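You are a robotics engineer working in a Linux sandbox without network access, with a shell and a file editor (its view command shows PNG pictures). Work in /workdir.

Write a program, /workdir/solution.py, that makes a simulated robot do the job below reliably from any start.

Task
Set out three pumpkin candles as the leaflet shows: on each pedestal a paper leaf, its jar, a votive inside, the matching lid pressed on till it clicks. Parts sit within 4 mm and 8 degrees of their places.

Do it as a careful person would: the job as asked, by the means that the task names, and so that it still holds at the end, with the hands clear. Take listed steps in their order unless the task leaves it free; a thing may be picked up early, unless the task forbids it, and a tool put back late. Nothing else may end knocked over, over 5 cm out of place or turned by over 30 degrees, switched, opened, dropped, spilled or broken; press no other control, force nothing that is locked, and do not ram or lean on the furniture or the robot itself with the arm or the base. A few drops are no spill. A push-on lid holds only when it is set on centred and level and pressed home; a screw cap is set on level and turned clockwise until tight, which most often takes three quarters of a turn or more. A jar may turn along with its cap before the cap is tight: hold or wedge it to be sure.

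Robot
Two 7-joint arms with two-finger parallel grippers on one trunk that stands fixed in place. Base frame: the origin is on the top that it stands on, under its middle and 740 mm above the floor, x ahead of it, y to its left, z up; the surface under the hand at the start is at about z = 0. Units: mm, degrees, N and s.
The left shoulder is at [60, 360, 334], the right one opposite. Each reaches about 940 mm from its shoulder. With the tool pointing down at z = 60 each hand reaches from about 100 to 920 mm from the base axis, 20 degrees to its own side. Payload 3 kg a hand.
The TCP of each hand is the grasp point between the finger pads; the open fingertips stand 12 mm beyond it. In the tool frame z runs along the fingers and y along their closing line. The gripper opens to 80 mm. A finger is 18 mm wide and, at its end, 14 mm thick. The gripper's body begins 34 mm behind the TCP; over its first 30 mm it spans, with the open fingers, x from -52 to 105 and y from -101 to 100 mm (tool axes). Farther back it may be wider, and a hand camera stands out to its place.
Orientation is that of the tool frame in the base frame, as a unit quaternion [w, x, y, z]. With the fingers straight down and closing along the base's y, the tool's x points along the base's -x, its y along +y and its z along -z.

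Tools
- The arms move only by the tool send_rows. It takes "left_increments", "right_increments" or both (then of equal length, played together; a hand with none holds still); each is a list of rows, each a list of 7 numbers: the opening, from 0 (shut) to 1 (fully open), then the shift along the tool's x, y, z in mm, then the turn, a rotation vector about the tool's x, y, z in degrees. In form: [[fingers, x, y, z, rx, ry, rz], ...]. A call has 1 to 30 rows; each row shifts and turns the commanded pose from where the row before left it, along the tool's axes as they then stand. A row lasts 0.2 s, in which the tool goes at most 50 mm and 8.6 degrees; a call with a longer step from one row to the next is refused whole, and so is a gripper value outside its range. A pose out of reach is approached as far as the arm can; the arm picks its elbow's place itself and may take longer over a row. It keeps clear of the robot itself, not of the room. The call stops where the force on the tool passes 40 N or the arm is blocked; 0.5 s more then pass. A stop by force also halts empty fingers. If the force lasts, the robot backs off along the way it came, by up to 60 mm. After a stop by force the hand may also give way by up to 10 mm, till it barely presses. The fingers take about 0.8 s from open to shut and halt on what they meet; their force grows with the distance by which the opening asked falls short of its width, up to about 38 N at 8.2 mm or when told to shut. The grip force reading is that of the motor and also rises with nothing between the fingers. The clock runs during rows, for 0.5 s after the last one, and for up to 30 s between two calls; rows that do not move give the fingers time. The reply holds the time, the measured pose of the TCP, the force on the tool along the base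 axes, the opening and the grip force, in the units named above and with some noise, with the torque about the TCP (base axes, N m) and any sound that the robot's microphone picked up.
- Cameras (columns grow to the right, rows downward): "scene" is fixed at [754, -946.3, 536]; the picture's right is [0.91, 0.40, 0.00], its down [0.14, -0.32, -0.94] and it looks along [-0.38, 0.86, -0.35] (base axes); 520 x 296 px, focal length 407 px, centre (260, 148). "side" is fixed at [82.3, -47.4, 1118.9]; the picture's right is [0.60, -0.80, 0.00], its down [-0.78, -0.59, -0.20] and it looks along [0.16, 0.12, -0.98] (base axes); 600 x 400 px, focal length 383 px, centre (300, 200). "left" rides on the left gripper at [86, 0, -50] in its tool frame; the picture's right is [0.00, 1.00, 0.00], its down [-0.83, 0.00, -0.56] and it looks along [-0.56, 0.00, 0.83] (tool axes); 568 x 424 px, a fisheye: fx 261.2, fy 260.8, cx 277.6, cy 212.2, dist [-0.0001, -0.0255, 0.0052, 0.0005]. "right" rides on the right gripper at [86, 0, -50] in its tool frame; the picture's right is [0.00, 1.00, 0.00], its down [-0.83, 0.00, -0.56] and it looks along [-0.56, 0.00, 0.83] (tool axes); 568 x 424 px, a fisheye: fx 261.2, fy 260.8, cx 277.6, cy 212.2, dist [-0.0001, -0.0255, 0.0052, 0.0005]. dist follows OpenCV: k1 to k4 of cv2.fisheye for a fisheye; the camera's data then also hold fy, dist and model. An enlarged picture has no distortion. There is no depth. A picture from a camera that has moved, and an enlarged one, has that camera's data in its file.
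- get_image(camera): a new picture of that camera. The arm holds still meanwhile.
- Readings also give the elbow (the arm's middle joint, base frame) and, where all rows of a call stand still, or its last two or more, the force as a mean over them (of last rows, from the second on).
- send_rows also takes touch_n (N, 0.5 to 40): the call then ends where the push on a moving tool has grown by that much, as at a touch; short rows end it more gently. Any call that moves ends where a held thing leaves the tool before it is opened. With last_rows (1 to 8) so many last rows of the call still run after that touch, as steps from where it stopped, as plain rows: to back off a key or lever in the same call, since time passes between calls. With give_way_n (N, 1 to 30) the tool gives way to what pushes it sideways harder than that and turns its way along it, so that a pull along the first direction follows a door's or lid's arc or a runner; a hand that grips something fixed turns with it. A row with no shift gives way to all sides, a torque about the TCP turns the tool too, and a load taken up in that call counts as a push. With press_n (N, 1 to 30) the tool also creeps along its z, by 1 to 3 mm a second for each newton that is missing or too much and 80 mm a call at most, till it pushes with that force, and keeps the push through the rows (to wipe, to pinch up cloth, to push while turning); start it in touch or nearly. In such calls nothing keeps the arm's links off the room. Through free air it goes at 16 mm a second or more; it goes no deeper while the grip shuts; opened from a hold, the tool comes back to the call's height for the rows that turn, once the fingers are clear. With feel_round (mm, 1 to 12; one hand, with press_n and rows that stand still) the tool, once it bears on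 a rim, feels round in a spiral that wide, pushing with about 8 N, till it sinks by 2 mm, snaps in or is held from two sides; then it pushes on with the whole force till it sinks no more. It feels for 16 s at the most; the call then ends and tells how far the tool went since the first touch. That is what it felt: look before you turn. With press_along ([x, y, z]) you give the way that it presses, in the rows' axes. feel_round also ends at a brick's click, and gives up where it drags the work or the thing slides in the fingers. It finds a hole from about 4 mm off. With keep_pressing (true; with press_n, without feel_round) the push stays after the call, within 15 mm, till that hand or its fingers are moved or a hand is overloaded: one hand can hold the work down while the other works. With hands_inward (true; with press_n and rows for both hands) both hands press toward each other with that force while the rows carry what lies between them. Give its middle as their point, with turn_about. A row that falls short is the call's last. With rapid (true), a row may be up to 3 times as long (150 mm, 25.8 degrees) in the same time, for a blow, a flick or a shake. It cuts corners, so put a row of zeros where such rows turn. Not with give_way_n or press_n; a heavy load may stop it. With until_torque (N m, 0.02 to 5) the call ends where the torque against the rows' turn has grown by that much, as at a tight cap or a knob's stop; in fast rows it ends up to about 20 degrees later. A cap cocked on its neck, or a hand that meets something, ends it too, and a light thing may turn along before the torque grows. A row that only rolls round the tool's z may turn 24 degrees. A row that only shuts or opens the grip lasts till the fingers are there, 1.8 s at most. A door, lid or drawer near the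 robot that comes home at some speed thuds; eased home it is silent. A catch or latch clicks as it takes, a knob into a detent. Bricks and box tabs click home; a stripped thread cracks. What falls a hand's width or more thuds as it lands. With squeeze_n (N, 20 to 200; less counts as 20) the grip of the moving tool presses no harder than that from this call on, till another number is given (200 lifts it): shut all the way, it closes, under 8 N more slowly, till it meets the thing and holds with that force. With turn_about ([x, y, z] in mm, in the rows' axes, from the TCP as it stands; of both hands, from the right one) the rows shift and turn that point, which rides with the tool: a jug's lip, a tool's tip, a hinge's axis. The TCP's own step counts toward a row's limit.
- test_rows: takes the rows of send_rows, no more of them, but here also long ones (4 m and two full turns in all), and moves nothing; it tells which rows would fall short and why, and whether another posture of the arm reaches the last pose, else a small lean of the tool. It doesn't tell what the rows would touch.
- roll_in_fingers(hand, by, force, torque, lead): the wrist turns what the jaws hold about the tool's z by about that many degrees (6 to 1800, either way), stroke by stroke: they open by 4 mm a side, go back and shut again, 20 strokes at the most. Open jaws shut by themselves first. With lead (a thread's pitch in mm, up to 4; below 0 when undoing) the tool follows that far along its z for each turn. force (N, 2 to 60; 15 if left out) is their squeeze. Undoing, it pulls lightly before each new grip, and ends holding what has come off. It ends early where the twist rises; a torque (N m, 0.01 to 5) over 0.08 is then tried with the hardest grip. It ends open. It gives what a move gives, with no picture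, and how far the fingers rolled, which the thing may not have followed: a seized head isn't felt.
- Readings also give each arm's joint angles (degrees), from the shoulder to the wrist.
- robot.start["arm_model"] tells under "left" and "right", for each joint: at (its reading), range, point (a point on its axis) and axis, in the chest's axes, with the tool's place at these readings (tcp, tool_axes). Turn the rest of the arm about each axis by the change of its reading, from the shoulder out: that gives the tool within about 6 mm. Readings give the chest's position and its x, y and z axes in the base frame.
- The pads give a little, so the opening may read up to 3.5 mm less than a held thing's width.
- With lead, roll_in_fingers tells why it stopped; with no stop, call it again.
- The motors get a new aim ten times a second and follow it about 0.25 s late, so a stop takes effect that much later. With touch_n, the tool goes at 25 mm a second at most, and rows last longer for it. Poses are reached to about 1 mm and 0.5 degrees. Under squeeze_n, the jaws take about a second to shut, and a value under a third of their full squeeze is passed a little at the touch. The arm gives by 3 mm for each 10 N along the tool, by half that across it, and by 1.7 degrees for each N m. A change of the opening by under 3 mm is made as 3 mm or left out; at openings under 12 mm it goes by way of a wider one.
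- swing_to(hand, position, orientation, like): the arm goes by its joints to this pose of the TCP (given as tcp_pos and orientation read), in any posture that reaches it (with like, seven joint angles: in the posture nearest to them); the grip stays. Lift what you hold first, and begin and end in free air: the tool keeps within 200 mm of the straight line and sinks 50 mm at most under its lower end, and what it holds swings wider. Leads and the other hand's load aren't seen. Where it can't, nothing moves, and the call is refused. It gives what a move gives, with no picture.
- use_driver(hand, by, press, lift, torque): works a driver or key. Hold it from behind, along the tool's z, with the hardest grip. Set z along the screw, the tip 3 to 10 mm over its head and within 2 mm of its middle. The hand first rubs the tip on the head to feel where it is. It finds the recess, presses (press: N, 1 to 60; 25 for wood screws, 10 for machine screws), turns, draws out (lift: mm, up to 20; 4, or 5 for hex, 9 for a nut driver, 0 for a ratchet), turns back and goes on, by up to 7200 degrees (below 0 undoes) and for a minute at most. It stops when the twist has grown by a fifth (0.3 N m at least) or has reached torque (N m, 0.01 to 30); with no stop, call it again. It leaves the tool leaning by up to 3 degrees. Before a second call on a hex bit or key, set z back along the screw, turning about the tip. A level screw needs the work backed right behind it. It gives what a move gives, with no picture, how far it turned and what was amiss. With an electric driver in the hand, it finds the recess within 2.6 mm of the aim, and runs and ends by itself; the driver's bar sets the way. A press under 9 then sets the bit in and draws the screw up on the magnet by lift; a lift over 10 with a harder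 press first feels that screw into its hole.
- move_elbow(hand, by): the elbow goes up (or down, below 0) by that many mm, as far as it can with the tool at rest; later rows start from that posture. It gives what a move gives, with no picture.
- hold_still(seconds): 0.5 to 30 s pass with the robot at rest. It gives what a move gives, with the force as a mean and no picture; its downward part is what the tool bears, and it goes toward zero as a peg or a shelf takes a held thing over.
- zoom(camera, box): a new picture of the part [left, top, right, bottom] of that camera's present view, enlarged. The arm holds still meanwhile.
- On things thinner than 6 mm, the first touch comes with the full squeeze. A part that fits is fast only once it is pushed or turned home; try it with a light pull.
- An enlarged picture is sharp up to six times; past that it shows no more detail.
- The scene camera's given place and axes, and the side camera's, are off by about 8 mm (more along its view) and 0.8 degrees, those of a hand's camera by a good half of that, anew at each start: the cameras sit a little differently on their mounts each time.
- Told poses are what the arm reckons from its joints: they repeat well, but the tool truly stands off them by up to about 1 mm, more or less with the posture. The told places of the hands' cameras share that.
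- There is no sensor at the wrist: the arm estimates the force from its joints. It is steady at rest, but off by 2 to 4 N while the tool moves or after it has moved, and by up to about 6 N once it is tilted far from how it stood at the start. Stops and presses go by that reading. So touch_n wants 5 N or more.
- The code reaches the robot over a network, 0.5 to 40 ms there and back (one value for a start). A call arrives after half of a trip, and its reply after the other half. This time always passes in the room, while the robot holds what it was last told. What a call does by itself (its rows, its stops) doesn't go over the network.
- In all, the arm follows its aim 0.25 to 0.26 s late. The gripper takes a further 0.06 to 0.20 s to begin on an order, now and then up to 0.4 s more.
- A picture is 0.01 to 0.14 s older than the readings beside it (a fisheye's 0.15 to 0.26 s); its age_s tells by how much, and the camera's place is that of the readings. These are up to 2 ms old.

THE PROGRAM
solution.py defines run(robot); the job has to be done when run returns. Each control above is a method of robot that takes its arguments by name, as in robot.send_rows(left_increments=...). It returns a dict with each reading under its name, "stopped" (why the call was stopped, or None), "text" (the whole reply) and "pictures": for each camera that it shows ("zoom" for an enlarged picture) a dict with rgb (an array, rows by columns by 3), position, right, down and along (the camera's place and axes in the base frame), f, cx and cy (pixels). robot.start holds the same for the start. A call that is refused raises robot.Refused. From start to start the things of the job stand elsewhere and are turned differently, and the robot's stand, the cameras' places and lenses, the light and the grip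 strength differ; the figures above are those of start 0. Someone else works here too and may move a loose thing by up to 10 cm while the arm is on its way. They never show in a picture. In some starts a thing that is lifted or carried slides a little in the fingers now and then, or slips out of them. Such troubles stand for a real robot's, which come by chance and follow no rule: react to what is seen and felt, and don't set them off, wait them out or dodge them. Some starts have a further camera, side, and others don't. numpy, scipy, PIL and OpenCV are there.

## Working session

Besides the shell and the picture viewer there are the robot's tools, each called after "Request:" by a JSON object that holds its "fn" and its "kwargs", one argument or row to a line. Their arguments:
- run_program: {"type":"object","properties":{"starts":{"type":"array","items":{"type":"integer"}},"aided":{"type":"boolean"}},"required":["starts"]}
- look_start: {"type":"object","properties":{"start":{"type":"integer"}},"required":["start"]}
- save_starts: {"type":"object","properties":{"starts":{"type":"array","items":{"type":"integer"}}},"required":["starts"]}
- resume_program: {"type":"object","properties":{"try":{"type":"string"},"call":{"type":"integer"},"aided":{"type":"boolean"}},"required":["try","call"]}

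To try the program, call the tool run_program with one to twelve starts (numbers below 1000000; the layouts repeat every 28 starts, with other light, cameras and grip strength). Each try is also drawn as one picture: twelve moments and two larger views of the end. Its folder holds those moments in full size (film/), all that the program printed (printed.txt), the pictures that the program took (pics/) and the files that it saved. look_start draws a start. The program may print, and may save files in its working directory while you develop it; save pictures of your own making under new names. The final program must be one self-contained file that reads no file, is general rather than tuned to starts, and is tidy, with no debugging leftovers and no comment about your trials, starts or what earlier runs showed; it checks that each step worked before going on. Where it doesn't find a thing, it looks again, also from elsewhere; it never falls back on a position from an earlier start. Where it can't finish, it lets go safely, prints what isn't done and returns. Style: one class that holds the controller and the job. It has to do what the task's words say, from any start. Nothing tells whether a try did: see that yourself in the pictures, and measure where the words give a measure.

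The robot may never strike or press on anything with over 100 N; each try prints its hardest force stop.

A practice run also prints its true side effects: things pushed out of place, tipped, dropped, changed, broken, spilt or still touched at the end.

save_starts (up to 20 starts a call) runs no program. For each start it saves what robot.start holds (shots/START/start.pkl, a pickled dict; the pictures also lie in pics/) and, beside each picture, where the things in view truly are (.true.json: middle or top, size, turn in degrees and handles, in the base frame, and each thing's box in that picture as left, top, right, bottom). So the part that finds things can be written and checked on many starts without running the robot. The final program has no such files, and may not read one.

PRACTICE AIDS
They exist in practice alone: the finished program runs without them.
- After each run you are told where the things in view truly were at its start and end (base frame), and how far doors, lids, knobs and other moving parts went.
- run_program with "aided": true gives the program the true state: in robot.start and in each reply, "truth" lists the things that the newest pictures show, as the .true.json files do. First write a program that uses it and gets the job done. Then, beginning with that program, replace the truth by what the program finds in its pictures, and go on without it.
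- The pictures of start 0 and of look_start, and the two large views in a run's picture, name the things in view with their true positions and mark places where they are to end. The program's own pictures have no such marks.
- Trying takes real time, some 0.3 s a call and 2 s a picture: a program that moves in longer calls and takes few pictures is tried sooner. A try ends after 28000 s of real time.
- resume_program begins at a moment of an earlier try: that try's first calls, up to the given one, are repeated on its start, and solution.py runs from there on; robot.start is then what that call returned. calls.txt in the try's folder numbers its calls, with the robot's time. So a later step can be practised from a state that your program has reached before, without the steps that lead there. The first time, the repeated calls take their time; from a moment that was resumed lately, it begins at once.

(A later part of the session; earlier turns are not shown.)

```bash
cd /workdir && cat src/b_vision.py
```

```text
# ---------------------------------------------------------------- vision

# Colours as (log red/green, log green/blue), less those of the table top.
PALETTE = [('wood', 0.0, 0.0), ('wood', 0.05, 0.08), ('pale', -0.11, -0.14), ('pale', -0.16, -0.28),
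           ('blue', -0.42, -0.48), ('green', -0.25, 0.39), ('red', 0.62, -0.12),
           ('orange', 0.26, 0.34), ('orange', 0.48, 0.45), ('orange', 0.33, 0.08)]
COLOURS = ('red', 'green', 'blue', 'orange', 'pale')
CONTRAST = np.array([2.5, 2.0, 1.0], np.float32)    # what two chromas and brightness count at an edge
CHANCE = 0.35                                       # the share of a wrong outline that meets some edge
STANDING, LOOSE = (10, 10, 0.3, 0.3, 0.3, 20), (20, 20, 6, 10, 10, 20)    # how far a fit may take a thing
FLOORS = (0, 16)                                    # the heights of the table and of the leaf rest
TOP = lattice(range(-60, 840, 4), range(-900, 1000, 4), [0]).reshape(225, -1, 3)    # a grid on the table


def make_view(picture, mount=np.eye(4), table=None):
    """A picture with its camera, which sits off its told place by the mount."""
    told = shift(*picture['position'])
    axes = np.column_stack([picture['right'], picture['down'], picture['along']])
    told[:3, :3] = Rotation.from_matrix(axes).as_matrix()
    red, green, blue = cv2.split(np.log(picture['rgb'].astype(np.float32) + 8))
    return Record(told=told, pose=told @ mount, table=table, shape=red.shape,
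                  f=np.array([picture['f'], picture.get('fy', picture['f'])]),
                  centre=np.array([picture['cx'], picture['cy']]) - 0.5,
                  dist=picture['dist'] if picture.get('model') == 'fisheye' else None,
                  pixels=np.dstack([red - green, green - blue, (red + green + blue) / 3]),
                  open=np.ones(red.shape, np.float32))


def project(camera, points):
    seen = (np.asarray(points, float) - camera.pose[:3, 3]) @ camera.pose[:3, :3]
    if camera.dist is None:
        return camera.centre + camera.f * seen[..., :2] / np.maximum(seen[..., 2:], 1)
    angle = np.arctan2(size(seen[..., :2]), seen[..., 2])[..., None]
    bent = angle * np.polyval([*camera.dist[::-1], 1], np.minimum(angle, 1.3) ** 2)
    return camera.centre + camera.f * unit(seen[..., :2]) * bent


def sample(camera, image, points):
    """What the image holds where a 2-d array of points shows; zero outside it."""
    return cv2.remap(image, project(camera, points).astype(np.float32), None, cv2.INTER_LINEAR)


def blurred(image, pixels):
    return cv2.GaussianBlur(image.astype(np.float32), (0, 0), pixels)


def grown(mask, pixels):
    return cv2.dilate(mask, cv2.getStructuringElement(cv2.MORPH_ELLIPSE, (2 * pixels + 1,) * 2))


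def aimed(view, target, radius, scale):
    """A virtual camera at the view's place that looks at a target with scale mm to the pixel."""
    ray = target - view.pose[:3, 3]
    down = unit(np.cross(ray, view.pose[:3, 0]))
    pose = view.pose.copy()
    pose[:3, :3] = np.column_stack([np.cross(down, unit(ray)), down, unit(ray)])
    half = int(radius / scale)
    return Record(pose=pose, f=size(ray) / scale, centre=half, dist=None, shape=(2 * half + 1,) * 2,
                  depth=size(ray), scale=scale)


def screen(camera):
    """The points, at its target's depth, that the pixels of a virtual camera show."""
    rows, columns = camera.shape
    flat = (lattice(range(rows), range(columns))[:, ::-1] - camera.centre) / camera.f
    return apply(camera.pose, np.column_stack([flat, np.ones(len(flat))]) * camera.depth).reshape(rows, columns, 3)


def polygon(camera, piece, pose):
    """The corners of a piece's outline as (x, y, z, column, row), clockwise in the picture.
    A flat piece is taken as it is listed, any other as convex."""
    points = apply(pose, piece)
    pixels = np.clip(project(camera, points), -2e4, 2e4).astype(np.float32)
    order = cv2.convexHull(pixels, returnPoints=False)[:, 0] if np.ptp(piece[:, 2]) else np.arange(len(piece))
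    if cv2.contourArea(pixels[order], oriented=True) < 0:
        order = order[::-1]
    return np.hstack([points, pixels])[order]


def filled(camera, polygons):
    mask = np.zeros(camera.shape, np.uint8)
    for corner_list in polygons:
        cv2.fillPoly(mask, [np.round(corner_list[:, 3:] * 16).astype(np.int32)], 1, shift=4)
    return mask


def hide(view, pieces, pose, degrees):
    """Marks what these pieces cover, and a margin of so many degrees, as not to be used."""
    ahead = [piece[unit(apply(inv(view.pose) @ pose, piece))[:, 2] > 0.15] for piece in pieces]
    mask = filled(view, [polygon(view, piece, pose) for piece in ahead if len(piece) > 2])
    view.open[grown(mask, int(np.radians(degrees) * view.f[0]) + 1) > 0] = 0


def middle_of(kind, pose):
    return apply(pose, [kind.middle])[0]


def contour(camera, kind, pose, gap):
    """Points along the visible edges of a thing, about gap pixels apart, with outward normals."""
    from_above = (camera.pose[:3, 3] - pose[:3, 3]) @ pose[:3, 2] > kind.middle[2]
    cover, found = np.zeros(camera.shape, np.uint8), []
    for layer in kind.layers if from_above else kind.layers[::-1]:
        outlines = [polygon(camera, piece, pose) for piece in layer]
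        starts = np.vstack(outlines)
        sides = np.vstack([np.roll(outline, -1, 0) for outline in outlines]) - starts
        ends = np.cumsum(size(sides[:, 3:]))
        along = np.arange(gap / 2, ends[-1], gap)
        side = np.searchsorted(ends, along)
        spots = starts[side] + sides[side] * (1 - (ends[side] - along) / size(sides[side, 3:]))[:, None]
        normals = unit(sides[side, 3:])[:, ::-1] * [1, -1]
        mask = filled(camera, outlines)
        u, v = np.clip(np.round(spots[:, 3:] + 1.7 * normals), 0, camera.shape[0] - 1).astype(int).T
        free = (mask[v, u] == 0) & (grown(cover, 2)[v, u] == 0)
        stress = kind.stress if layer is kind.layers[0] else 1
        marks = np.tile([gap * camera.scale * stress, layer is kind.layers[-1]], (len(spots), 1))
        found.append(np.hstack([spots, normals, marks])[free])
        cover |= mask
    found = np.vstack(found)
    return Record(points=found[:, :3], pixels=found[:, 3:5], normals=found[:, 5:7],
                  lengths=found[:, 7], outer=found[:, 8], cover=cover)


def table_colour(view):
    """The chroma of the table top, from a view over it."""
    chroma = sample(view, blurred(view.pixels, 1), TOP[40:165, 140:350])[..., :2].reshape(-1, 2)
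    warm = np.median(chroma[chroma.sum(1) >= np.median(chroma.sum(1))], 0)
    return np.median(chroma[size(chroma - warm) < 0.1], 0)


def colour_map(view, colour):
    """How much each pixel of a view has the colour, from 0 to 1.  The wood's own colour is
    followed across the picture, as the light's sheen pales it."""
    chroma = cv2.resize(view.pixels[..., :2], None, fx=0.5, fy=0.5, interpolation=cv2.INTER_AREA) - view.table
    coarse, sheen, width = chroma[::4, ::4], 0, view.f[0] / 60
    for _ in range(5):
        wood = size(coarse - sheen) < 0.07
        sheen = blurred(coarse * wood[..., None], width) / (blurred(wood, width)[..., None] + 0.02)
    plain = chroma - cv2.resize(sheen, chroma.shape[1::-1])
    misses = [size((plain if name == 'wood' else chroma) - tone) for name, *tone in PALETTE]
    wanted = np.array([name == colour for name, *_ in PALETTE], np.float32)
    return cv2.resize(wanted[np.argmin(misses, 0)], view.shape[::-1])


def colour_of(view, kind, pose):
    """The colour of a thing in a view.  Pale counts little, as any glaze shows it in its sheen."""
    cover = filled(view, [polygon(view, piece, pose) for piece in sum(kind.layers, [])]) * view.open
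    return max(COLOURS, key=lambda colour: (colour_map(view, colour) * cover).sum() * (0.4 if colour == 'pale' else 1))


def blobs(view, colour, region):
    """Where patches of a colour and of a part's size lie in a region of the table, the clearest first."""
    grid = TOP + [0, 0, 20]
    patch = sample(view, colour_map(view, colour) * view.open, grid)
    peak = blurred(patch, 3 if colour == 'pale' else 6) - 1.6 * blurred(patch, 16)
    found = (peak >= grown(peak, 9)) & (peak > 0.1) & region
    return grid[found][np.argsort(-peak[found])]


def locate(views, kind, poses):
    """Of many poses, that at which a large pale thing covers most pale and is most fringed by wood."""
    score = np.zeros(len(poses))
    for view in views:
        pale = blurred((colour_map(view, 'pale') - 0.5) * view.open, 2)
        for first in range(0, len(poses), 20000):
            batch = slice(first, first + 20000)
            score[batch] += sample(view, pale, apply(poses[batch], kind.inside)).mean(1)
            score[batch] -= sample(view, pale, apply(poses[batch], kind.fringe)).mean(1)
    return poses[score.argmax()]


def match(view, hue, kind, guesses, slack):
    """Slides each guessed pose level across the picture by up to slack mm, to where its edges
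    and its colour agree best.  Returns the poses, the best first."""
    middle = apply(guesses, [kind.middle])[:, 0].mean(0)
    camera = aimed(view, middle, kind.reach * 1.4 + slack, kind.grain)
    stamp = aimed(view, middle, kind.reach * 1.4, kind.grain)
    points = screen(camera)
    blur = max(0.6, 0.5 * size(project(view, points[camera.centre, camera.centre + 1]) - project(view, middle)))
    usable = sample(view, view.open, points) > 0.99
    tint = ((sample(view, blurred(hue, blur), points) - 0.4) * usable).astype(np.float32)
    pixels = sample(view, blurred(view.pixels, blur), points) * CONTRAST
    across, down = (cv2.Sobel(pixels, -1, *order, scale=1 / 8) for order in ((1, 0), (0, 1)))
    inner = grown((~usable).astype(np.uint8), 2) == 0
    edges = []
    for angle in np.arange(8) * np.pi / 8:
        strength = size(across * np.cos(angle) + down * np.sin(angle))
        squarely = (strength ** 2 / ((across ** 2 + down ** 2).sum(-1) + 1e-9)) ** 4
        edges.append(blurred(inner * (squarely * strength / (strength + 0.04) - 0.15), 0.8))
    span = camera.shape[0] - stamp.shape[0] + 1
    scores, poses = [], []
    for guess in guesses:
        line = contour(stamp, kind, guess, 3)
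        stencil = (2.0 * line.cover - grown(line.cover, 4)) * kind.trust * kind.grain ** 2 * 4 / kind.reach
        score = cv2.matchTemplate(tint, stencil.astype(np.float32), cv2.TM_CCORR)
        sectors = np.round(np.arctan2(line.normals[:, 1], line.normals[:, 0]) * 8 / np.pi).astype(int) % 8
        spots = np.clip(np.round(line.pixels), 0, stamp.shape[0] - 1).astype(int)
        for (u, v), sector, length in zip(spots, sectors, line.lengths):
            score += length * edges[sector][v:v + span, u:u + span]
        row, col = np.unravel_index(score.argmax(), score.shape)
        ray = points[row + stamp.centre, col + stamp.centre] - view.pose[:3, 3]
        slide = view.pose[:3, 3] + ray * (middle[2] - view.pose[2, 3]) / ray[2] - middle
        scores.append(score[row, col])
        poses.append(shift(*slide) @ guess)
    return np.array(poses)[np.argsort(scores)[::-1]]


def edge_offsets(view, hue, kind, pose, reach):
    """Searches the picture for the edges of a thing, up to reach mm to either side of where the
    pose puts them."""
    camera = aimed(view, middle_of(kind, pose), kind.reach * 1.8, kind.reach / 100)
    line = contour(camera, kind, pose, 4)
    rays = unit(line.points - view.pose[:3, 3])
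    tangents = unit(np.cross(rays, line.normals @ camera.pose[:3, :2].T))
    normals = np.cross(tangents, rays)
    pixel = 1 / np.median(size(project(view, line.points + normals) - project(view, line.points)))
    blur = max(1.1 * pixel, reach / 12)
    steps = np.linspace(-1, 1, 61) * (reach + 2 * blur)
    spacing = steps[1] - steps[0]
    across = line.points[:, None] + steps[:, None] * normals[:, None]
    profile = sum(sample(view, view.pixels, across + side * blur * tangents[:, None]) for side in (-1.5, 0, 1.5)) / 3
    slope = size(gaussian_filter1d(profile * CONTRAST, blur / spacing, axis=1, order=1)) * blur / spacing
    fade = -gaussian_filter1d(sample(view, hue, across), 7, axis=1, order=1, mode='nearest') * 7 / 0.4
    usable = sample(view, view.open, across) > 0.99
    usable = gaussian_filter1d(usable.astype(float), blur / spacing, axis=1) > 0.995
    peaks = (slope >= np.roll(slope, 1, 1)) & (slope >= np.roll(slope, -1, 1)) & usable & (np.abs(steps) <= reach)
    merit = peaks * np.sqrt(slope) * np.exp(-0.5 * (steps / reach) ** 2)
    merit *= 1 + 2 * kind.trust * line.outer[:, None] * np.clip(fade, 0, 1)
    rows, best = np.arange(len(merit)), np.clip(merit.argmax(1), 1, len(steps) - 2)
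    before, top, after = (slope[rows, best + k] for k in (-1, 0, 1))
    between = np.clip(0.5 * (before - after) / np.minimum(before - 2 * top + after, -1e-9), -1, 1)
    return Record(points=line.points, normals=normals, offsets=steps[best] + spacing * between, pixel=pixel,
                  lengths=line.lengths * usable[:, len(steps) // 2], whole=line.lengths.sum(),
                  sure=np.minimum(top / 0.03, 1) ** 2 * (merit.max(1) > 0))


def fit(views, hues, kind, pose, spread, reaches, frame=np.eye(4), mount_spread=(0,) * 6, anchors=()):
    """Fits a thing's pose to the edges in the views; spread tells how far it may stray along and
    about the axes of frame.  The camera's mount is fitted too if it is given room, also to the
    anchors: (view, hue, kind, pose) of what has a known place.  Tells which share of the edges was
    shown, the quality (the share of those that agree) and the evidence (the length of edge that
    agrees beyond chance)."""
    room = np.maximum(np.concatenate([spread, mount_spread]), 1e-4)
    axes, strayed, mount = frame[:3, :3], np.zeros(12), inv(views[0].told) @ views[0].pose
    for reach in reaches:
        found, slopes = [], []
        for view, hue, seen, where in [*((view, hue, kind, pose) for view, hue in zip(views, hues)), *anchors]:
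            if any(mount_spread):
                view = Record(**{**vars(view), 'pose': view.told @ mount})
            edges = edge_offsets(view, hue, seen, where, reach)
            lever = np.radians(np.cross(edges.points - pose[:3, 3], edges.normals))
            swing = np.radians(np.cross(edges.points - view.pose[:3, 3], edges.normals))
            own, eye = axes * (seen is kind), view.pose[:3, :3]
            slopes.append(np.hstack([edges.normals @ own, lever @ own, -edges.normals @ eye, -swing @ eye]))
            found.append(np.column_stack([edges.offsets, edges.lengths, edges.lengths / edges.whole, edges.sure,
                                          np.full(len(lever), 0.25 + edges.pixel)]))
        slope = np.vstack(slopes)
        offsets, lengths, weights, sure, noise = np.vstack(found).T
        step = np.zeros(12)
        for share in (0.6, 0.4, 0.25, 0.2):
            scale = np.maximum(share * reach, noise)
            pull = 40 * weights * sure / (scale ** 2 * (1 + ((offsets - slope @ step) / scale) ** 2) ** 2)
            step = np.linalg.solve(slope.T * pull @ slope + np.diag(room ** -2),
                                   slope.T @ (pull * offsets) - strayed / room ** 2)
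        strayed += step
        pose = nudged(pose, np.concatenate([axes @ step[:3], axes @ step[3:6]]))
        mount = mount @ nudged(np.eye(4), step[6:])
    agree = sure * np.exp(-((offsets - slope @ step) / noise) ** 2)
    return Record(kind=kind, pose=pose, mount=mount, shown=weights.sum() / len(views),
                  quality=agree @ weights / (weights.sum() + 1e-3), evidence=(agree - CHANCE) @ lengths)


def stem_side(view, hue, pose):
    """A lid's dome is the same at ten turns: the one at which its stem's edges agree best, the
    stem covers most of what is not coloured like the dome, and its cap most gold."""
    camera = aimed(view, middle_of(LID, pose), LID.reach * 1.2, 0.4)
    pixels, usable = (sample(view, image, screen(camera)) for image in (view.pixels, view.open))
    stem, dome = LID.layers

    def mask(pieces, turn):
        return usable * filled(camera, [polygon(camera, piece, turn) for piece in pieces])

    cover = mask(dome, pose) > 0
    if not cover.any():
        return pose
    unlike = (pixels - np.median(pixels[cover], 0)) * CONTRAST
    glint = blurred(unlike[..., 2] > 0.3, 1.5) > 0.1
    odd = (np.minimum(size(unlike), 1.0) - 0.45) * cover * ~glint
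    gold = np.clip(1.5 - size((pixels[..., :2] - view.table - (0.13, 0.38)) / (0.16, 0.28)), 0, 1) - 0.3

    def merit(turn):
        coloured = (odd * mask(stem, turn) + gold * mask(stem[-1:], turn)).sum() * camera.scale ** 2
        return coloured + fit([view], [hue], LID, turn, STANDING, (1.5, 1)).evidence

    return max(pose @ JAR.turns, key=merit)


def recognise(view, kind, colour, guesses, slack, level=False):
    """The best fit of a thing that lies within slack mm of one of the guessed poses.  A leaf is
    held to the guess's height and slope only if it is known to be level; else it is laid flat on
    the table or on the leaf rest where that fits as well."""
    def refine(pose, flat=level):
        standing = flat or (kind.name != 'leaf' and tilt(pose) < 5)
        return fit([view], [hue], kind, pose, STANDING if standing else LOOSE, kind.reaches)

    hue = colour_map(view, colour)
    best = max(map(refine, match(view, hue, kind, guesses, slack)[:4]), key=lambda found: found.evidence)
    if kind is LID and tilt(best.pose) < 90:
        return refine(stem_side(view, hue, best.pose))
    if kind is LID:    # how it has rolled does not matter
        best.pose = best.pose @ spin(Z, np.degrees(np.arctan2(best.pose[2, 1], best.pose[2, 0])) - 18)
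    for height in FLOORS if kind.name == 'leaf' else ():
        if abs(best.pose[2, 3] - height) < 5 and tilt(best.pose) < 4:
            flat = refine(shift(*best.pose[:2, 3], height) @ spin(Z, heading(best.pose)), True)
            return flat if flat.quality > best.quality - 0.1 else best
    return best


def table_edge(view):
    """The y at which the table ends on the left."""
    wood = sample(view, colour_map(view, 'wood'), TOP[55:180]).mean(0)
    return TOP[0, np.argmax(np.cumsum(wood - 0.3)), 1]
```

```bash
cd /workdir && cat src/d_arm.py; cat s_drop.py; cat mk.py mkdev.py; cat dev_tail.py
```

```text
# ---------------------------------------------------------------- the arms

LINKS = [(0, 0, 0), (0, 0, 0), (0, 0, 0), (82.5, 0, 316), (-82.5, 0, 384), (0, 0, 0), (-88, 0, 207)]
LOWEST = np.array([-157, -92, -157, 14, -157, -26, -202])    # joint angles that are used
HIGHEST = np.array([157, 92, 157, 169, 157, 135, 112])
AT_EASE = np.array([0, 0, 0, 130, 0, 50, -45])
LEEWAY = np.array([130, 90, 90, 90, 80, 90, 140])
PARKED = np.array([0, -35, 0, 100, 0, 115, 0.0])
SURVEYING = np.array([4, -14, 3, 104, 4, 114, 7.0])

# Balls (x, y, z, radius) that cover the right arm, by the joint whose frame carries them.
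# The left arm is its mirror image.
UPPER_ARM = {1: np.vstack([beads((0, -70, 0), (0, 70, 0), 62, 3), beads((0, 0, 70), (0, 0, 230), 62, 3)])}
FOREARM = {3: np.vstack([beads((0, -52, 0), (0, 52, 0), 62, 2), beads((-50, 0, 30), (-82, 0, 160), 64, 3)]),
           4: np.vstack([beads((0, 50, -160), (0, 92, -50), 42, 3), [(0, 75, 0, 56)]]),
           5: np.vstack([beads((0, -5, 0), (-88, 0, 0), 56, 3), [(-88, 0, -42, 50)]])}
PALM = np.vstack([lattice((-13, 13), np.linspace(-84, 84, 8), [-51], [18.5]), beads((0, -70, -75), (0, 70, -75), 33, 5),
                  [(-36, 0, -60, 20), (-36, 0, -82, 20), (87, 0, -52, 24), (55, 0, -75, 22)],
                  beads((0, 0, -230), (0, 0, -125), 48, 3), np.column_stack([ring(55, -120, count=4), [32] * 4])])
SHYNESS = np.repeat([10, 5, 2], [21, 4, 13])    # how much more each ball of the hand shuns the arms' bases

# What does not move: the table, the post of the robot's head, and each arm's base below its shoulder.
TABLE = block((-2000, 2000), (-2000, 2000), (-500, 0))
POLE = shift(0, 0, 110) @ spin(Y, -16)
POST = [column(0, 0, 51, 0, 86), block((-112, 71), (-31, 31), (84, 113)), column(0, 0, 25, 0, 620, POLE)]
BASE = [column(0, 0, 73, -334, -290), column(0, 0, 69, -290, -240), column(0, 0, 64, -240, 0),
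        block((-160, 2), (-96, 96), (-334, -320)), block((-160, 0), (-70, 70), (-334, -240))]
SKIRT = 95    # how near to a base's axis a leaf can lie


def hand_balls(opening):
    fingers = [(0, side * (opening / 2 + out), z, radius)
               for side in (-1, 1) for out, z, radius in ((6, 3, 9), (7, -8, 10), (14, -22, 15))]
    return np.vstack([PALM, fingers])


def hand_pieces(opening):
    """Convex pieces of the hand that its own camera sees."""
    inner = opening / 2
    finger = [lattice((-9, 9), (inner, inner + 14), (-10, 12)), lattice((-11, 11), (inner, inner + 28), (-36, -10))]
    body = [lattice((-50, 31), (y, y + 17), (-50, -34)) for y in range(-102, 102, 17)]
    return finger + [piece * [1, -1, 1] for piece in finger] + body


def pads(opening):
    """The finger pads, as a kind of thing in the tool's frame."""
    pad = lattice((-9.15, 9.15), (opening / 2, opening / 2 + 9.4), (-5.5, 9.1))
    return Record(layers=[[pad, pad * [1, -1, 1]]], stress=1.0, trust=0.0, middle=(0, 0, 0), reach=opening / 2 + 14)


def joint_frames(arm, joints):
    """The frames of the seven joints, of which the last is the tool's."""
    frames = [arm.shoulder]
    for j, link in enumerate(LINKS):
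        turn = spin(Y, joints[..., j]) if j % 2 else spin(Z, arm.sign * joints[..., j])
        frames.append(frames[-1] @ shift(*link) @ turn)
    return np.stack(frames[1:], -3)


def tool_pose(arm, joints):
    return joint_frames(arm, joints)[..., -1, :, :]


def carried(pose, balls):
    centres = apply(pose, balls[:, :3])
    return np.concatenate([centres, np.broadcast_to(balls[:, 3:], centres.shape[:-1] + (1,))], -1)


def link_balls(arm, frames, links):
    mirror = [1, arm.sign, 1, 1]
    return np.concatenate([carried(frames[..., j, :, :], balls * mirror) for j, balls in links.items()], -2)


def gaps(balls, solids):
    """How far each set of balls stays from each solid."""
    low, high = (extreme(balls[..., :3].reshape(-1, 3), 0) for extreme in (np.min, np.max))
    found = np.full(balls.shape[:-2] + (len(solids),), 100.0)
    for k, solid in enumerate(solids):
        extent = np.abs(solid.frame[:3, :3]) @ solid.half + solid.radius + 95
        if np.all(solid.frame[:3, 3] + extent > low) and np.all(solid.frame[:3, 3] - extent < high):
            found[..., k] = (distance(solid, balls[..., :3]) - balls[..., 3]).min(-1)
    return found


def own_gaps(arm, frames, hand):
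    """How far the hand's balls stay from where the robot stops short of itself: about the upper
    arm and about the two bases."""
    upper = link_balls(arm, frames, UPPER_ARM)[..., None, :, :]
    from_arm = (size(hand[..., None, :3] - upper[..., :3]) - hand[..., None, 3] - upper[..., 3] - 20).min((-1, -2))
    x, y, z, radius = np.moveaxis(hand[..., :len(SHYNESS), :], -1, 0)
    from_base = np.hypot(x - arm.shoulder[0, 3], np.abs(y) - abs(arm.shoulder[1, 3])) - radius - SHYNESS
    return np.stack([from_arm, 3 * (from_base - np.interp(z, (0, 140), (110, 86))).min(-1)], -1)


def crowding(gap):
    """The cost of passing things closely; endless where one is touched."""
    return np.where(gap.min(-1) < 0, np.inf, 3 * (np.maximum(1 - gap / 18, 0) ** 2).sum(-1))


def strain(joints):
    """The cost of a posture; endless beyond the joints' limits."""
    margin = np.minimum(joints - LOWEST, HIGHEST - joints)
    cost = (((joints - AT_EASE) / LEEWAY) ** 2 + np.maximum(1 - margin / 15, 0) ** 2).sum(-1)
    return np.where(margin.min(-1) >= 0, cost, np.inf)


def postures(arm, poses, count=6):
    """For each tool pose, the easiest few of its unlike postures.  The last joint is tried
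    through its range; the others follow from it."""
    roll = np.arange(-201.0, 111.0, 2.0)
    flange = (inv(arm.shoulder) @ poses)[:, None] @ spin(Z, -arm.sign * roll) @ inv(shift(*LINKS[6]))
    wrist = flange[..., :3, 3]
    upper, fore = size(LINKS[3]), size(LINKS[4])
    straight = np.arctan2(LINKS[3][0], LINKS[3][2]) - np.arctan2(LINKS[4][0], LINKS[4][2])
    with np.errstate(invalid='ignore', divide='ignore'):
        elbow = np.degrees(straight + np.arccos((size(wrist) ** 2 - upper ** 2 - fore ** 2) / (2 * upper * fore)))
        in_forearm = spin(Y, -elbow)[..., :3, :3] @ LINKS[3] + LINKS[4]
        x, y, z = np.einsum('...ji,...j->i...', flange[..., :3, :3], wrist)
        bend = -np.arctan2(x, z) + np.multiply.outer([1, -1], np.arccos(in_forearm[..., 2] / np.hypot(x, z)))
        twist = np.arctan2(-y / in_forearm[..., 0], (x * np.cos(bend) + z * np.sin(bend)) / in_forearm[..., 0])
    bend, twist = (np.degrees(bend) + 90) % 360 - 90, np.degrees(twist)
    turn = flange @ spin(Y, -bend) @ spin(Z, -twist) @ spin(Y, -elbow)
    side = np.array([1, -1])[:, None, None, None]
    pan = np.degrees(np.arctan2(side * turn[..., 1, 2], side * turn[..., 0, 2]))
    lean = side * np.degrees(np.arccos(np.clip(turn[..., 2, 2], -1, 1)))
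    swivel = np.degrees(np.arctan2(side * turn[..., 2, 1], -side * turn[..., 2, 0]))
    angles = arm.sign * pan, lean, arm.sign * swivel, elbow, arm.sign * twist, bend, roll
    joints = np.stack(np.broadcast_arrays(*angles), -1)
    groups = joints.reshape(2, 2, len(poses), 26, 6, 7).transpose(2, 1, 3, 0, 4, 5).reshape(len(poses), 52, 12, 7)
    leaders = np.take_along_axis(groups, strain(groups).argmin(-1)[..., None, None], 2)[:, :, 0]
    return np.take_along_axis(leaders, strain(leaders).argsort(1)[:, :count, None], 1)


def follow(arm, joints, ways):
    """The postures that the arm passes through as its tool goes along each way of poses, and
    whether it does so smoothly."""
    passed, smooth = [], np.ones(len(joints), bool)
    signs, scale = np.where(np.arange(7) % 2, 1, arm.sign), np.array([1, 1, 1, 5, 5, 5])
    for poses in ways.swapaxes(0, 1):
        before = joints
        for attempt in range(4):
            frames = joint_frames(arm, joints)
            error = step_between(frames[:, -1], poses) * scale
            if attempt == 0:
                length = size(error)
            axes = np.stack([frames[:, j, :3, Y if j % 2 else Z] for j in range(7)], 1) * signs[:, None]
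            levers = np.radians(np.cross(axes, frames[:, -1:, :3, 3] - frames[:, :, :3, 3]))
            slope = np.concatenate([levers, axes], -1) * scale
            push = np.linalg.solve(slope.swapaxes(1, 2) @ slope + 0.01 * np.eye(6), error[..., None])
            joints = joints + np.clip((slope @ push)[..., 0], -20, 20)
        smooth &= (size(error) < 0.5) & (np.abs(joints - before).max(1) < 1 + 0.6 * length)
        passed.append(joints)
    return np.stack(passed, 1), smooth


def assess(arm, ways, opening, solids, load=None, daring=0):
    """What it costs to go along each way of tool poses, and from which posture.  load gives the
    balls of what is carried along each way; they may stay as near to things as they are at its
    end.  daring is taken off the margin that is kept about the robot itself."""
    cost, begin = np.full(len(ways), np.inf), np.zeros((len(ways), 7))
    hand = carried(ways, hand_balls(opening))
    gap = gaps(hand, solids).min(1)
    if load is not None:
        passing = gaps(load, solids)
        gap = np.minimum(gap, passing[:, :3].min(1) + np.maximum(8 - passing[:, -1], 0))
    live = np.flatnonzero(np.isfinite(crowding(gap)))
    if not len(live):
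        return cost, begin
    starts = postures(arm, ways[live, 0])
    rows, columns = np.nonzero(np.isfinite(strain(starts)))
    if not len(rows):
        return cost, begin
    passed, smooth = follow(arm, starts[rows, columns], ways[live[rows]])
    frames = joint_frames(arm, passed[:, ::2])
    forearm = gaps(link_balls(arm, frames, FOREARM), solids).min(1) - 5
    own = own_gaps(arm, frames, hand[live[rows], ::2]).min(1) + daring
    gap = np.hstack([np.minimum(gap[live[rows]], forearm), own])
    costs = np.full(starts.shape[:2], np.inf)
    costs[rows, columns] = np.where(smooth, crowding(gap) + strain(passed).max(1), np.inf)
    cost[live], begin[live] = costs.min(1), np.nan_to_num(starts[np.arange(len(live)), costs.argmin(1)])
    return cost, begin


def approach(contact):
    """The way to each tool pose of contact: from where the hand hovers along its fingers, then down."""
    raised = shift(z=30) @ contact
    return np.stack([raised @ shift(z=-60), raised @ shift(z=-30), raised, shift(z=15) @ contact, contact], -3)


def lookouts(target, distance, leans):
    """Tool poses, from all sides, at which the hand's camera sees a target from this distance."""
    lean, yaw = lattice(leans, range(0, 360, 30)).T
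    return shift(*target) @ spin(Z, yaw) @ spin(Y, lean) @ DOWN @ shift(0.56 * distance - 86, 0, 50 - 0.83 * distance)


def route(arm, start, goal, balls, solids, random):
    """Postures between which the joints can go straight while the tool's balls and the arm keep
    clear.  The clearance asked for grows with the distance from both ends.  Where long steps are
    blocked, more postures are tried near them and short steps are preferred.  None if all fail."""
    def clearance(joints):
        frames = joint_frames(arm, joints)
        hand = carried(frames[:, -1], balls)
        gap = np.minimum(gaps(hand, solids), gaps(link_balls(arm, frames, FOREARM), solids))
        return np.hstack([gap, own_gaps(arm, frames, hand)]), frames[:, -1, :3, 3]

    end_gaps, end_places = clearance(np.array([start, goal]))

    def clear(joints):
        gap, places = clearance(joints)
        ramps = end_gaps[:, None] - 2 + 0.12 * cdist(end_places, places)[..., None]
        return (gap >= np.minimum(ramps.min(0), room)).all(1)

    nodes, blocked, passable = np.array([start, goal]), set(), set()
    for extra, room in ((0, 25), (12, 25), (40, 25), (40, 15), (60, 15), (60, 8), (80, 8), (80, 4)):
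        tight = nodes[random.choice(np.ravel([(0, 1), *blocked]), 2 * extra)]
        blocked = blocked if room == 25 else set()
        lifts = random.uniform((-40, -100, 0), (200, 100, 260), (extra + 6, 3))
        lifts[:6] = lattice([0], [0], (50, 50, 120, 120, 220, 220))
        ends = nodes[np.arange(len(lifts)) % 2]
        ways = shift(*np.multiply.outer(lifts.T, np.linspace(0.25, 1, 4))) @ tool_pose(arm, ends)[:, None]
        blend = np.vstack([random.dirichlet([1, 1, 0.7], 2 * extra) @ [start, goal, PARKED], tight])
        fresh = np.vstack([follow(arm, ends, ways)[0][:, -1], blend + random.normal(0, 15, blend.shape)])
        nodes = np.vstack([nodes, fresh[np.isfinite(strain(fresh)) & clear(fresh)]])
        lengths = (cdist(nodes, nodes, w=[1, 1, 0.6, 1, 0.3, 0.3, 0.1]) + 15) ** (1 if extra < 40 else 3)
        for _ in range(250):
            for a, b in blocked:
                lengths[a, b] = lengths[b, a] = np.inf
            parents = dijkstra(lengths, indices=1, return_predecessors=True)[1]
            if parents[0] < 0:
                break
            path = [0]
            while path[-1] != 1:
                path.append(parents[path[-1]])
            for a, b in zip(path, path[1:]):
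                if (a, b) not in passable:
                    steps = int(np.abs(nodes[a] - nodes[b]).max() / 1.5) + 2
                    if not clear(np.linspace(nodes[a], nodes[b], steps)).all():
                        blocked.add((a, b))
                        break
                    passable.add((a, b))
            else:
                return nodes[path]
    return None


def true_of(c, tap, part, near):
    r = tap.get_image(camera=c.active.name); w = {'pale': 'white'}.get(part.colour, part.colour)
    T = [t for t in r['truth'] if (t['name'].startswith(w) and t['name'].endswith(part.kind.name)) or (part.kind is VOTIVE and 'votive' in t['name'])]
    return min(T, key=lambda t: size(np.array(t['centre']) - near), default=None)
def topple(c, tap, part, rng, turn):
    c.seek([part], 4); ch = c.plan(part, True); arm = ch.arm; c.pick(arm, part, ch.grip, ch.posture)
    S, _ = c.spots(part, np.eye(4)); S = S[rng.choice(len(S), 600)]; h = rng.uniform(25, 90, 600)
    P = S @ shift(z=h) @ spin(Y, rng.uniform(*turn, 600)) @ spin(Z, rng.uniform(0, 360, 600)) @ shift(z=-20)
    cost, begin = assess(arm, (P @ arm.grip)[:, None], 60, c.solids(arm)); k = np.argmin(cost + h / 10)
    c.travel(arm, begin[k]); arm.load = None; c.set_fingers(arm, 80); c.call('hold_still', seconds=2)
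    c.glide(arm, [shift(z=60) @ c.tool(arm) @ shift(z=-50)])
    mid = P[k][:3, 3] * [1, 1, 0] + [0, 0, 15]
    c.go_and_see(c.arms, mid, lookouts(mid, 300, (20,))); t = true_of(c, tap, part, mid)
    print('dropped', c.describe(part), round(h[k]), t and (t['centre'], t['tilt']))
    if t:
        mid = np.array(t['centre']); seen = []
        for d, l in ((180, -10), (400, 20), (180, 50)):
            L = lookouts(mid, d, (l,))
            try: a = c.go_and_see(c.arms, mid, L, rng.uniform(0, 8, len(L))); c.snapshot(a, mid, 100)
            except RuntimeError as e: pass
    c.lose(part, shift(*mid))
def scenario(c, tap):
    rng = np.random.default_rng(int(abs(tap.start['left_tcp_pos'][0]) * 10))
    c.survey(SURVEYING); c.seek(c.parts, 10)
    c.raised = [leaf.pose[:3, 3] for leaf in c.parts[:3] if leaf.pose is not None]
    level = int(ARGS[0])
    for part in c.parts[3 * level:3 * level + 3]:
        c.attempt('topple', topple, c, tap, part, rng, (95, 130))
        for n in range(6):
            if not c.attempt('seek', c.seek, [part], 4) or part.pose is None: print('not found'); break
            t = true_of(c, tap, part, part.pose[:3, 3])
            print(' seen', middle_of(part.kind, part.pose).round(), round(tilt(part.pose)), t and (t['centre'], t['tilt']))
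            if tilt(part.pose) < 20: break
            c.attempt('right', c.advance, part, True)
            if c.active.load: c.attempt('down', c.put_down, c.active, None)
import sys
src=''.join(open(f'/workdir/src/{n}.py').read() for n in('a_head','b_vision','c_things','d_arm','e_job'))
if sys.argv[1:]!=['final']:src+=open('/workdir/dev_tail.py').read()
open('/workdir/solution.py','w').write(src);compile(src,'solution.py','exec')
"""solution.py = src + dev logging + a custom scenario (file defines scenario(c, tap))"""
import sys
src=''.join(open(f'/workdir/src/{n}.py').read() for n in('a_head','b_vision','c_things','d_arm','e_job'))
tail=open('/workdir/dev_tail.py').read().replace('CandleSetter(tap).run()','scenario(CandleSetter(tap), tap)')
src+=tail+'\nARGS='+repr(sys.argv[2:])+'\n'+open(sys.argv[1]).read()
open('/workdir/solution.py','w').write(src);compile(src,'solution.py','exec')


import pickle, time, traceback, copy
class Tap:
    def __init__(s, robot):
        s.robot, s.start, s.Refused = robot, robot.start, robot.Refused; s.log = []; s.keep('start', {}, robot.start)
    def keep(s, name, k, r):
        s.log.append((name, k, {**r, 'pictures': {c: {a: b for a, b in p.items() if a != 'rgb'} for c, p in r.get('pictures', {}).items()}} if isinstance(r, dict) else str(r)))
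    def __getattr__(s, name):
        def call(**k):
            try: r = getattr(s.robot, name)(**k)
            except s.Refused as e: s.keep(name, k, e); raise
            s.keep(name, k, r); return r
        return call
EVENTS = []
def snap(c):
    T = [c.riser, c.leaflet] + c.parts
    ix = lambda t: next((i for i, o in enumerate(T) if o is t), None)
    return copy.deepcopy(dict(n=len(c.robot.log), cpu=time.process_time(), wall=c.wall, active=c.active.name,
        things=[{k: v for k, v in vars(t).items() if k not in ('kind', 'pedestal', 'shunned', 'hold')} for t in T],
        arms=[{**{k: v for k, v in vars(a).items() if k not in ('lens', 'load')}, 'load': ix(a.load)} for a in c.arms]))
def traced(name):
    f = getattr(CandleSetter, name)
    def g(c, *a, **k):
        T = [c.riser, c.leaflet] + c.parts
        def enc(x):
            for i, o in enumerate(T):
                if o is x: return ('T', i)
            for i, o in enumerate(c.arms):
                if o is x: return ('A', i)
            return copy.deepcopy(x) if isinstance(x, (np.ndarray, int, float, str)) else None
        e = dict(name=name, args=[enc(x) for x in a], kw={n: enc(x) for n, x in k.items()}, before=snap(c)); EVENTS.append(e)
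        try: r = f(c, *a, **k); e['result'] = enc(r); return r
        except RuntimeError as x: e['error'] = str(x); raise
        finally: e['after'] = snap(c)
    setattr(CandleSetter, name, g)
for _n in ('find_at', 'measure_grip', 'measure_support', 'calibrate', 'scan', 'find_fixtures', 'advance', 'pick', 'place', 'descend', 'press', 'plan', 'plan_righting', 'see_riser', 'seek', 'drag', 'judge', 'inspect', 'nudge', 'check'):
    if hasattr(CandleSetter, _n): traced(_n)
def run(robot):
    tap = Tap(robot)
    try:
        CandleSetter(tap).run()
        if 'truth' in robot.start:
            for cam in ('scene', 'left', 'right'): tap.get_image(camera=cam)
    except Exception: print(traceback.format_exc()[-900:])
    finally: pickle.dump((tap.log, EVENTS), open('log.pkl', 'wb'))
```

```bash
cd /workdir && cat rp.py pc.py lib.py ed.py; cat t_top.py; cat sc.py; ls runs | tail -30; nproc
```

```text
"""replay helpers"""
from lib import *
import os
class Run:
    def __init__(s,name):
        s.dir=name if os.path.isdir(str(name)) else glob.glob(f'runs/{name}*')[0]
        d=pickle.load(open(s.dir+'/log.pkl','rb'));s.log,s.events=d if isinstance(d,tuple) else (d,[])
        files=sorted(f for f in glob.glob(s.dir+'/pics/*.png') if not os.path.basename(f).startswith('000'))
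        s.file=dict(zip([i for i,(n,k,r) in enumerate(s.log) if n in('zoom','get_image') and isinstance(r,dict)],files))
    def reply(s,i):
        n,k,r=s.log[i]
        if isinstance(r,str):return r
        return {**r,'pictures':{c:{**p,'rgb':cv2.imread(s.file[i] if i else f'{s.dir}/pics/000_{c}.png')[:,:,::-1]} for c,p in r['pictures'].items()}}
    def truth(s,i,thing,near=None):
        """true record of a thing, from the newest picture up to call i"""
        for j in range(min(i,len(s.log))-1,-1,-1):
            r=s.log[j][2]
            if isinstance(r,dict) and r.get('pictures') and 'truth' in r:
                c=[t for t in r['truth'] if kind_of(t['name'])[0] is thing.kind and kind_of(t['name'])[1]==thing.colour]
                if c:return min(c,key=lambda t:0 if near is None else size(np.array(t['centre'])-near[:3,3]))
                if near is not None and thing.kind is not RISER:return None
    def setter(s,snap,cls=None):
        c=(cls or CandleSetter)(Player(s,snap['n']));T=[c.riser,c.leaflet]+c.parts;c.T=T
        for t,d in zip(T,snap['things']):vars(t).update(pickle.loads(pickle.dumps(d)))
        for a,d in zip(c.arms,snap['arms']):vars(a).update({**d,'load':None if d['load'] is None else T[d['load']]})
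        c.wall=snap['wall'];c.active=c.arms[snap['active']=='right']
        for n,k,r in s.log[:snap['n']]:
            if n in('send_rows','swing_to','hold_still') and isinstance(r,dict):c.state,c.at_rest=r,n=='hold_still'
        return c
    def args(s,c,e):return [(c.T if x[0]=='T' else c.arms)[x[1]] if isinstance(x,tuple) else x for x in e['args']]
class Refused(Exception):pass
class Player:
    Refused=Refused
    def __init__(s,run,n=1):s.run,s.n,s.start=run,n,run.reply(0)
    def __getattr__(s,name):
        def call(**k):
            ok=(name,) if name not in('zoom','get_image') else('zoom','get_image')
            while s.run.log[s.n][0] not in ok:s.n+=1
            r=s.run.reply(s.n);s.n+=1
            if isinstance(r,str):raise Refused(r)
            if len(ok)>1:s.last=p=next(iter(r['pictures'].values()));r['pictures']={c:p for c in('zoom','left','right')}
            return r
        return call
MID={'leaf':14,'jar':24,'votive':19,'lid':25,'riser':37.5,'leaflet':133}
def err(thing,pose,t):
    if pose is None:return 'None'
    if t is None:return 'no truth'
    k=thing.kind;x={id(MAPLE):.6,id(OAK):-.8,id(BIRCH):1}.get(id(k),0)
    d=apply(pose,[(x,0,MID[k.name])])[0]-t['centre'];per=360/len(getattr(k,'turns',[0]))
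    y=0 if k is VOTIVE else (heading(pose)-t['yaw']+per/2)%per-per/2
    return f"{d[0]:5.1f}{d[1]:5.1f}{d[2]:5.1f} y{y:5.1f} t{tilt(pose):3.0f}/{t['tilt']:.0f}"
def nm(t):return t.colour[:3]+t.kind.name[:3]
def report(R,only=None,lo=0,hi=9999):
    for e in sorted(R.events,key=lambda e:(e['after']['n'],-e['before']['n'])):
        n=e['name']
        if not lo<=e['after']['n']<=hi:continue
        if 'error' in e and n in('advance','place') and not(n=='advance' and any(o.get('error')==e['error'] and o['name']=='place' and o['after']['n']==e['after']['n'] for o in R.events)):print('     !!',e['error'][:60])
        if n=='plan' and 'error' not in e:print('--')
        if only and n not in only:continue
        if n in('advance','plan','pick','place','descend','seek','press','drag','judge','measure_support','inspect','nudge','check'):
            if 'error' in e and n=='advance':pass
            continue
        c=R.setter(e['after']);a=R.args(c,e);i=e['after']['n'];h=f"{i:4d} {n[:9]:9s} {a[0].name[0] if a and hasattr(a[0],'name') else ' '}"
        if n=='find_at':print(h,nm(a[1]),err(a[1],e.get('result'),R.truth(i,a[1],a[2])))
        elif n=='measure_grip':
            p=a[0].load;P=c.tool(a[0])@inv(a[0].grip);t=R.truth(i,p,P);g=e['before']['arms'][a[0].name=='right']['grip']
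            print(h,nm(p),err(p,P,t),'| blind',err(p,c.tool(a[0])@inv(g),t),e.get('error',''))
        elif n in('calibrate','find_fixtures') or n=='measure_support' and a[1].level<2:
            print(h,'riser ',err(c.riser,c.riser.pose,R.truth(i,c.riser)),step_between(np.eye(4),a[0].mount).round(2) if n=='calibrate' else '',e.get('error',''))
        elif n=='see_riser':print(h,'riser ',err(c.riser,e.get('result'),R.truth(i,c.riser)))
        elif n=='scan':
            for t,b in zip(c.T,e['before']['things']):
                if b['pose'] is None and t.pose is not None:print(h,nm(t),err(t,t.pose,R.truth(i,t)) if t.kind is not VOTIVE else t.pose[:3,3])
def moves(R,a,b):
    for i in range(a,b):
        n,k,r=R.log[i]
        if isinstance(r,str):print(i,n,'REFUSED',r);continue
        if n not in('send_rows','swing_to','test_rows'):continue
        if n=='test_rows':print(i,r['text'][:150]);continue
        h=k.get('hand') or ('left' if 'left_increments' in k else 'right')
        print(i,n[:5],h[0],len(k.get(h+'_increments',[])),{a:b for a,b in k.items() if a in('touch_n','press_n','feel_round','squeeze_n')},np.array(r[h+'_tcp_pos']),'F',np.array(r[h+'_contact_force']),'w',r[h+'_gripper_width'],r['stopped'] or '',r.get('heard') or '')
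if __name__=='__main__':report(Run(sys.argv[1]),sys.argv[4:],*map(int,sys.argv[2:4]))
import glob,os
def pics(run):
    d=glob.glob(f'runs/{run}*')[0]
    calls=[int(l.split()[0]) for l in open(d+'/calls.txt') if l.split()[-1] in('zoom','get_image')]
    files=sorted((f for f in glob.glob(d+'/pics/*.png') if not os.path.basename(f).startswith('000')),key=lambda f:int(os.path.basename(f).split('_')[0]))
    return dict(zip(calls,files))
import time,sys,glob,pickle,json
SRC=''.join(open(f'/workdir/src/{n}.py').read() for n in('a_head','b_vision','c_things','d_arm','e_job'))
exec(compile(SRC,'/workdir/v/all.py','exec'));open('/workdir/v/all.py','w').write(SRC)
np.set_printoptions(suppress=True,precision=1,linewidth=200)
from mont import mont
def kind_of(n):
    col={'white':'pale','votive':'pale','grey':'pale','candle':'pale'}.get(n.split()[0],n.split()[0]);w=n.split()[-1]
    if w=='rest':return None,None
    return {'jar':JAR,'lid':LID,'candle':VOTIVE,'riser':RISER,'leaflet':LEAFLET}.get(w) or {'red':MAPLE,'orange':OAK,'green':BIRCH}[col],col
def draw(rgb,v,kind,pose,im=None,col=(0,255,0)):
    im=rgb[:,:,::-1].copy() if im is None else im;cam=aimed(v,apply(pose,[kind.middle])[0],kind.reach*1.8,kind.reach/100)
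    for u in np.clip(project(v,contour(cam,kind,pose,5).points),-1e3,2e3):cv2.circle(im,(int(u[0]*16),int(u[1]*16)),14,col,-1,shift=4)
    return im
class Ed:
    def __init__(s,n):s.p=f'/workdir/src/{n}.py';s.s=open(s.p).read()
    def __enter__(s):return s
    def __exit__(s,t,*a):
        if t is None:open(s.p,'w').write(s.s)
    def __call__(s,a,b):
        assert s.s.count(a)>=1,a
        s.s=s.s.replace(a,b,1)
    def span(s,a,b,new):
        i=s.s.index(a);j=s.s.index(b,i);s.s=s.s[:i]+new+s.s[j:]
from t_vis import *
ims=[]
COL=dict(table=(90,130,160),pale=(255,255,255),blue=(255,0,0),green=(0,200,0),red=(0,0,255),orange=(0,140,255))
G=lattice(range(800,-100,-4),range(950,-700,-4),[10]).reshape(225,-1,3)
for s,d in surveys()[:15:2]:
    row=[]
    for h in('left','right'):
        v=make_view(d[h]);v.table=table_ref(v)
        row.append(sample(v,d[h]['rgb'][:,:,::-1].copy(),G))
        n=colour_names(sample(v,cv2.GaussianBlur(v.pixels,(0,0),.7),G)[...,:2]-v.table)
        im=np.zeros(n.shape+(3,),np.uint8)
        for k,c in COL.items():im[n==k]=c
        row.append(im)
    ims+=row
mont(ims,'v/a.png',4)
"""end state of aided runs against the goal"""
from rp import *
def score(name):
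    R=Run(name);T={}
    for n,k,r in R.log[-3:]:
        for t in r.get('truth',[]):
            T[t['name']+(str(np.round(np.array(t['centre'][:2])/30)) if 'votive' in t['name'] else '')]=t
    ri=T['grey candle riser'];Rz=shift(*ri['centre'][:2])@spin(Z,ri['yaw']);o=[];bad=0
    for p,col in zip(PLAN,('white','orange','blue')):
        for kind,nme,z in((p.leaf,p.leaf_colour+' ',0),(JAR,col+' pumpkin jar',1),(LID,col+' jar lid',42)):
            t=next((t for n,t in T.items() if n.startswith(nme) and kind_of(t['name'])[0] is kind),None)
            if t is None:o.append('?');continue
            G=Rz@shift(p.x,0,p.top+z)
            if z==0:G=G@spin(Z,p.turn)@shift(p.beyond+{id(MAPLE):.6,id(OAK):-.8,id(BIRCH):1}[id(kind)])
            d=np.array(t['centre'])-G[:3,3]-[0,0,MID[kind.name]];per=360/len(kind.turns);y=(t['yaw']-heading(G)+per/2)%per-per/2
            w=size(d)>3.5 or abs(y)>6.5 or t['tilt']>3;bad+=w
            o.append(f"{size(d):.1f}/{abs(y):.0f}"+('!' if w else ''))
        o.append('|')
    print(R.dir[5:],' '.join(o),f"t={R.log[-1][2].get('time_s',0):.0f}")
for n in sys.argv[1:]:
    for d in sorted(glob.glob(f'runs/{n}*')):
        try:score(d)
        except Exception as x:print(d,'ERR',repr(x))
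029_start224
029_start228
030_start234
030_start244
030_start246
030_start247
030_start248
030_start251
031_start234
032_start262
032_start274
032_start279
032_start290
032_start318
033_start1008
033_start1037
033_start1066
033_start1095
033_start1124
033_start1153
033_start1182
033_start1211
033_start1240
033_start1269
034_start1240
034_start1269
035_start1269
036_start1302
036_start1307
036_start1316
2
```

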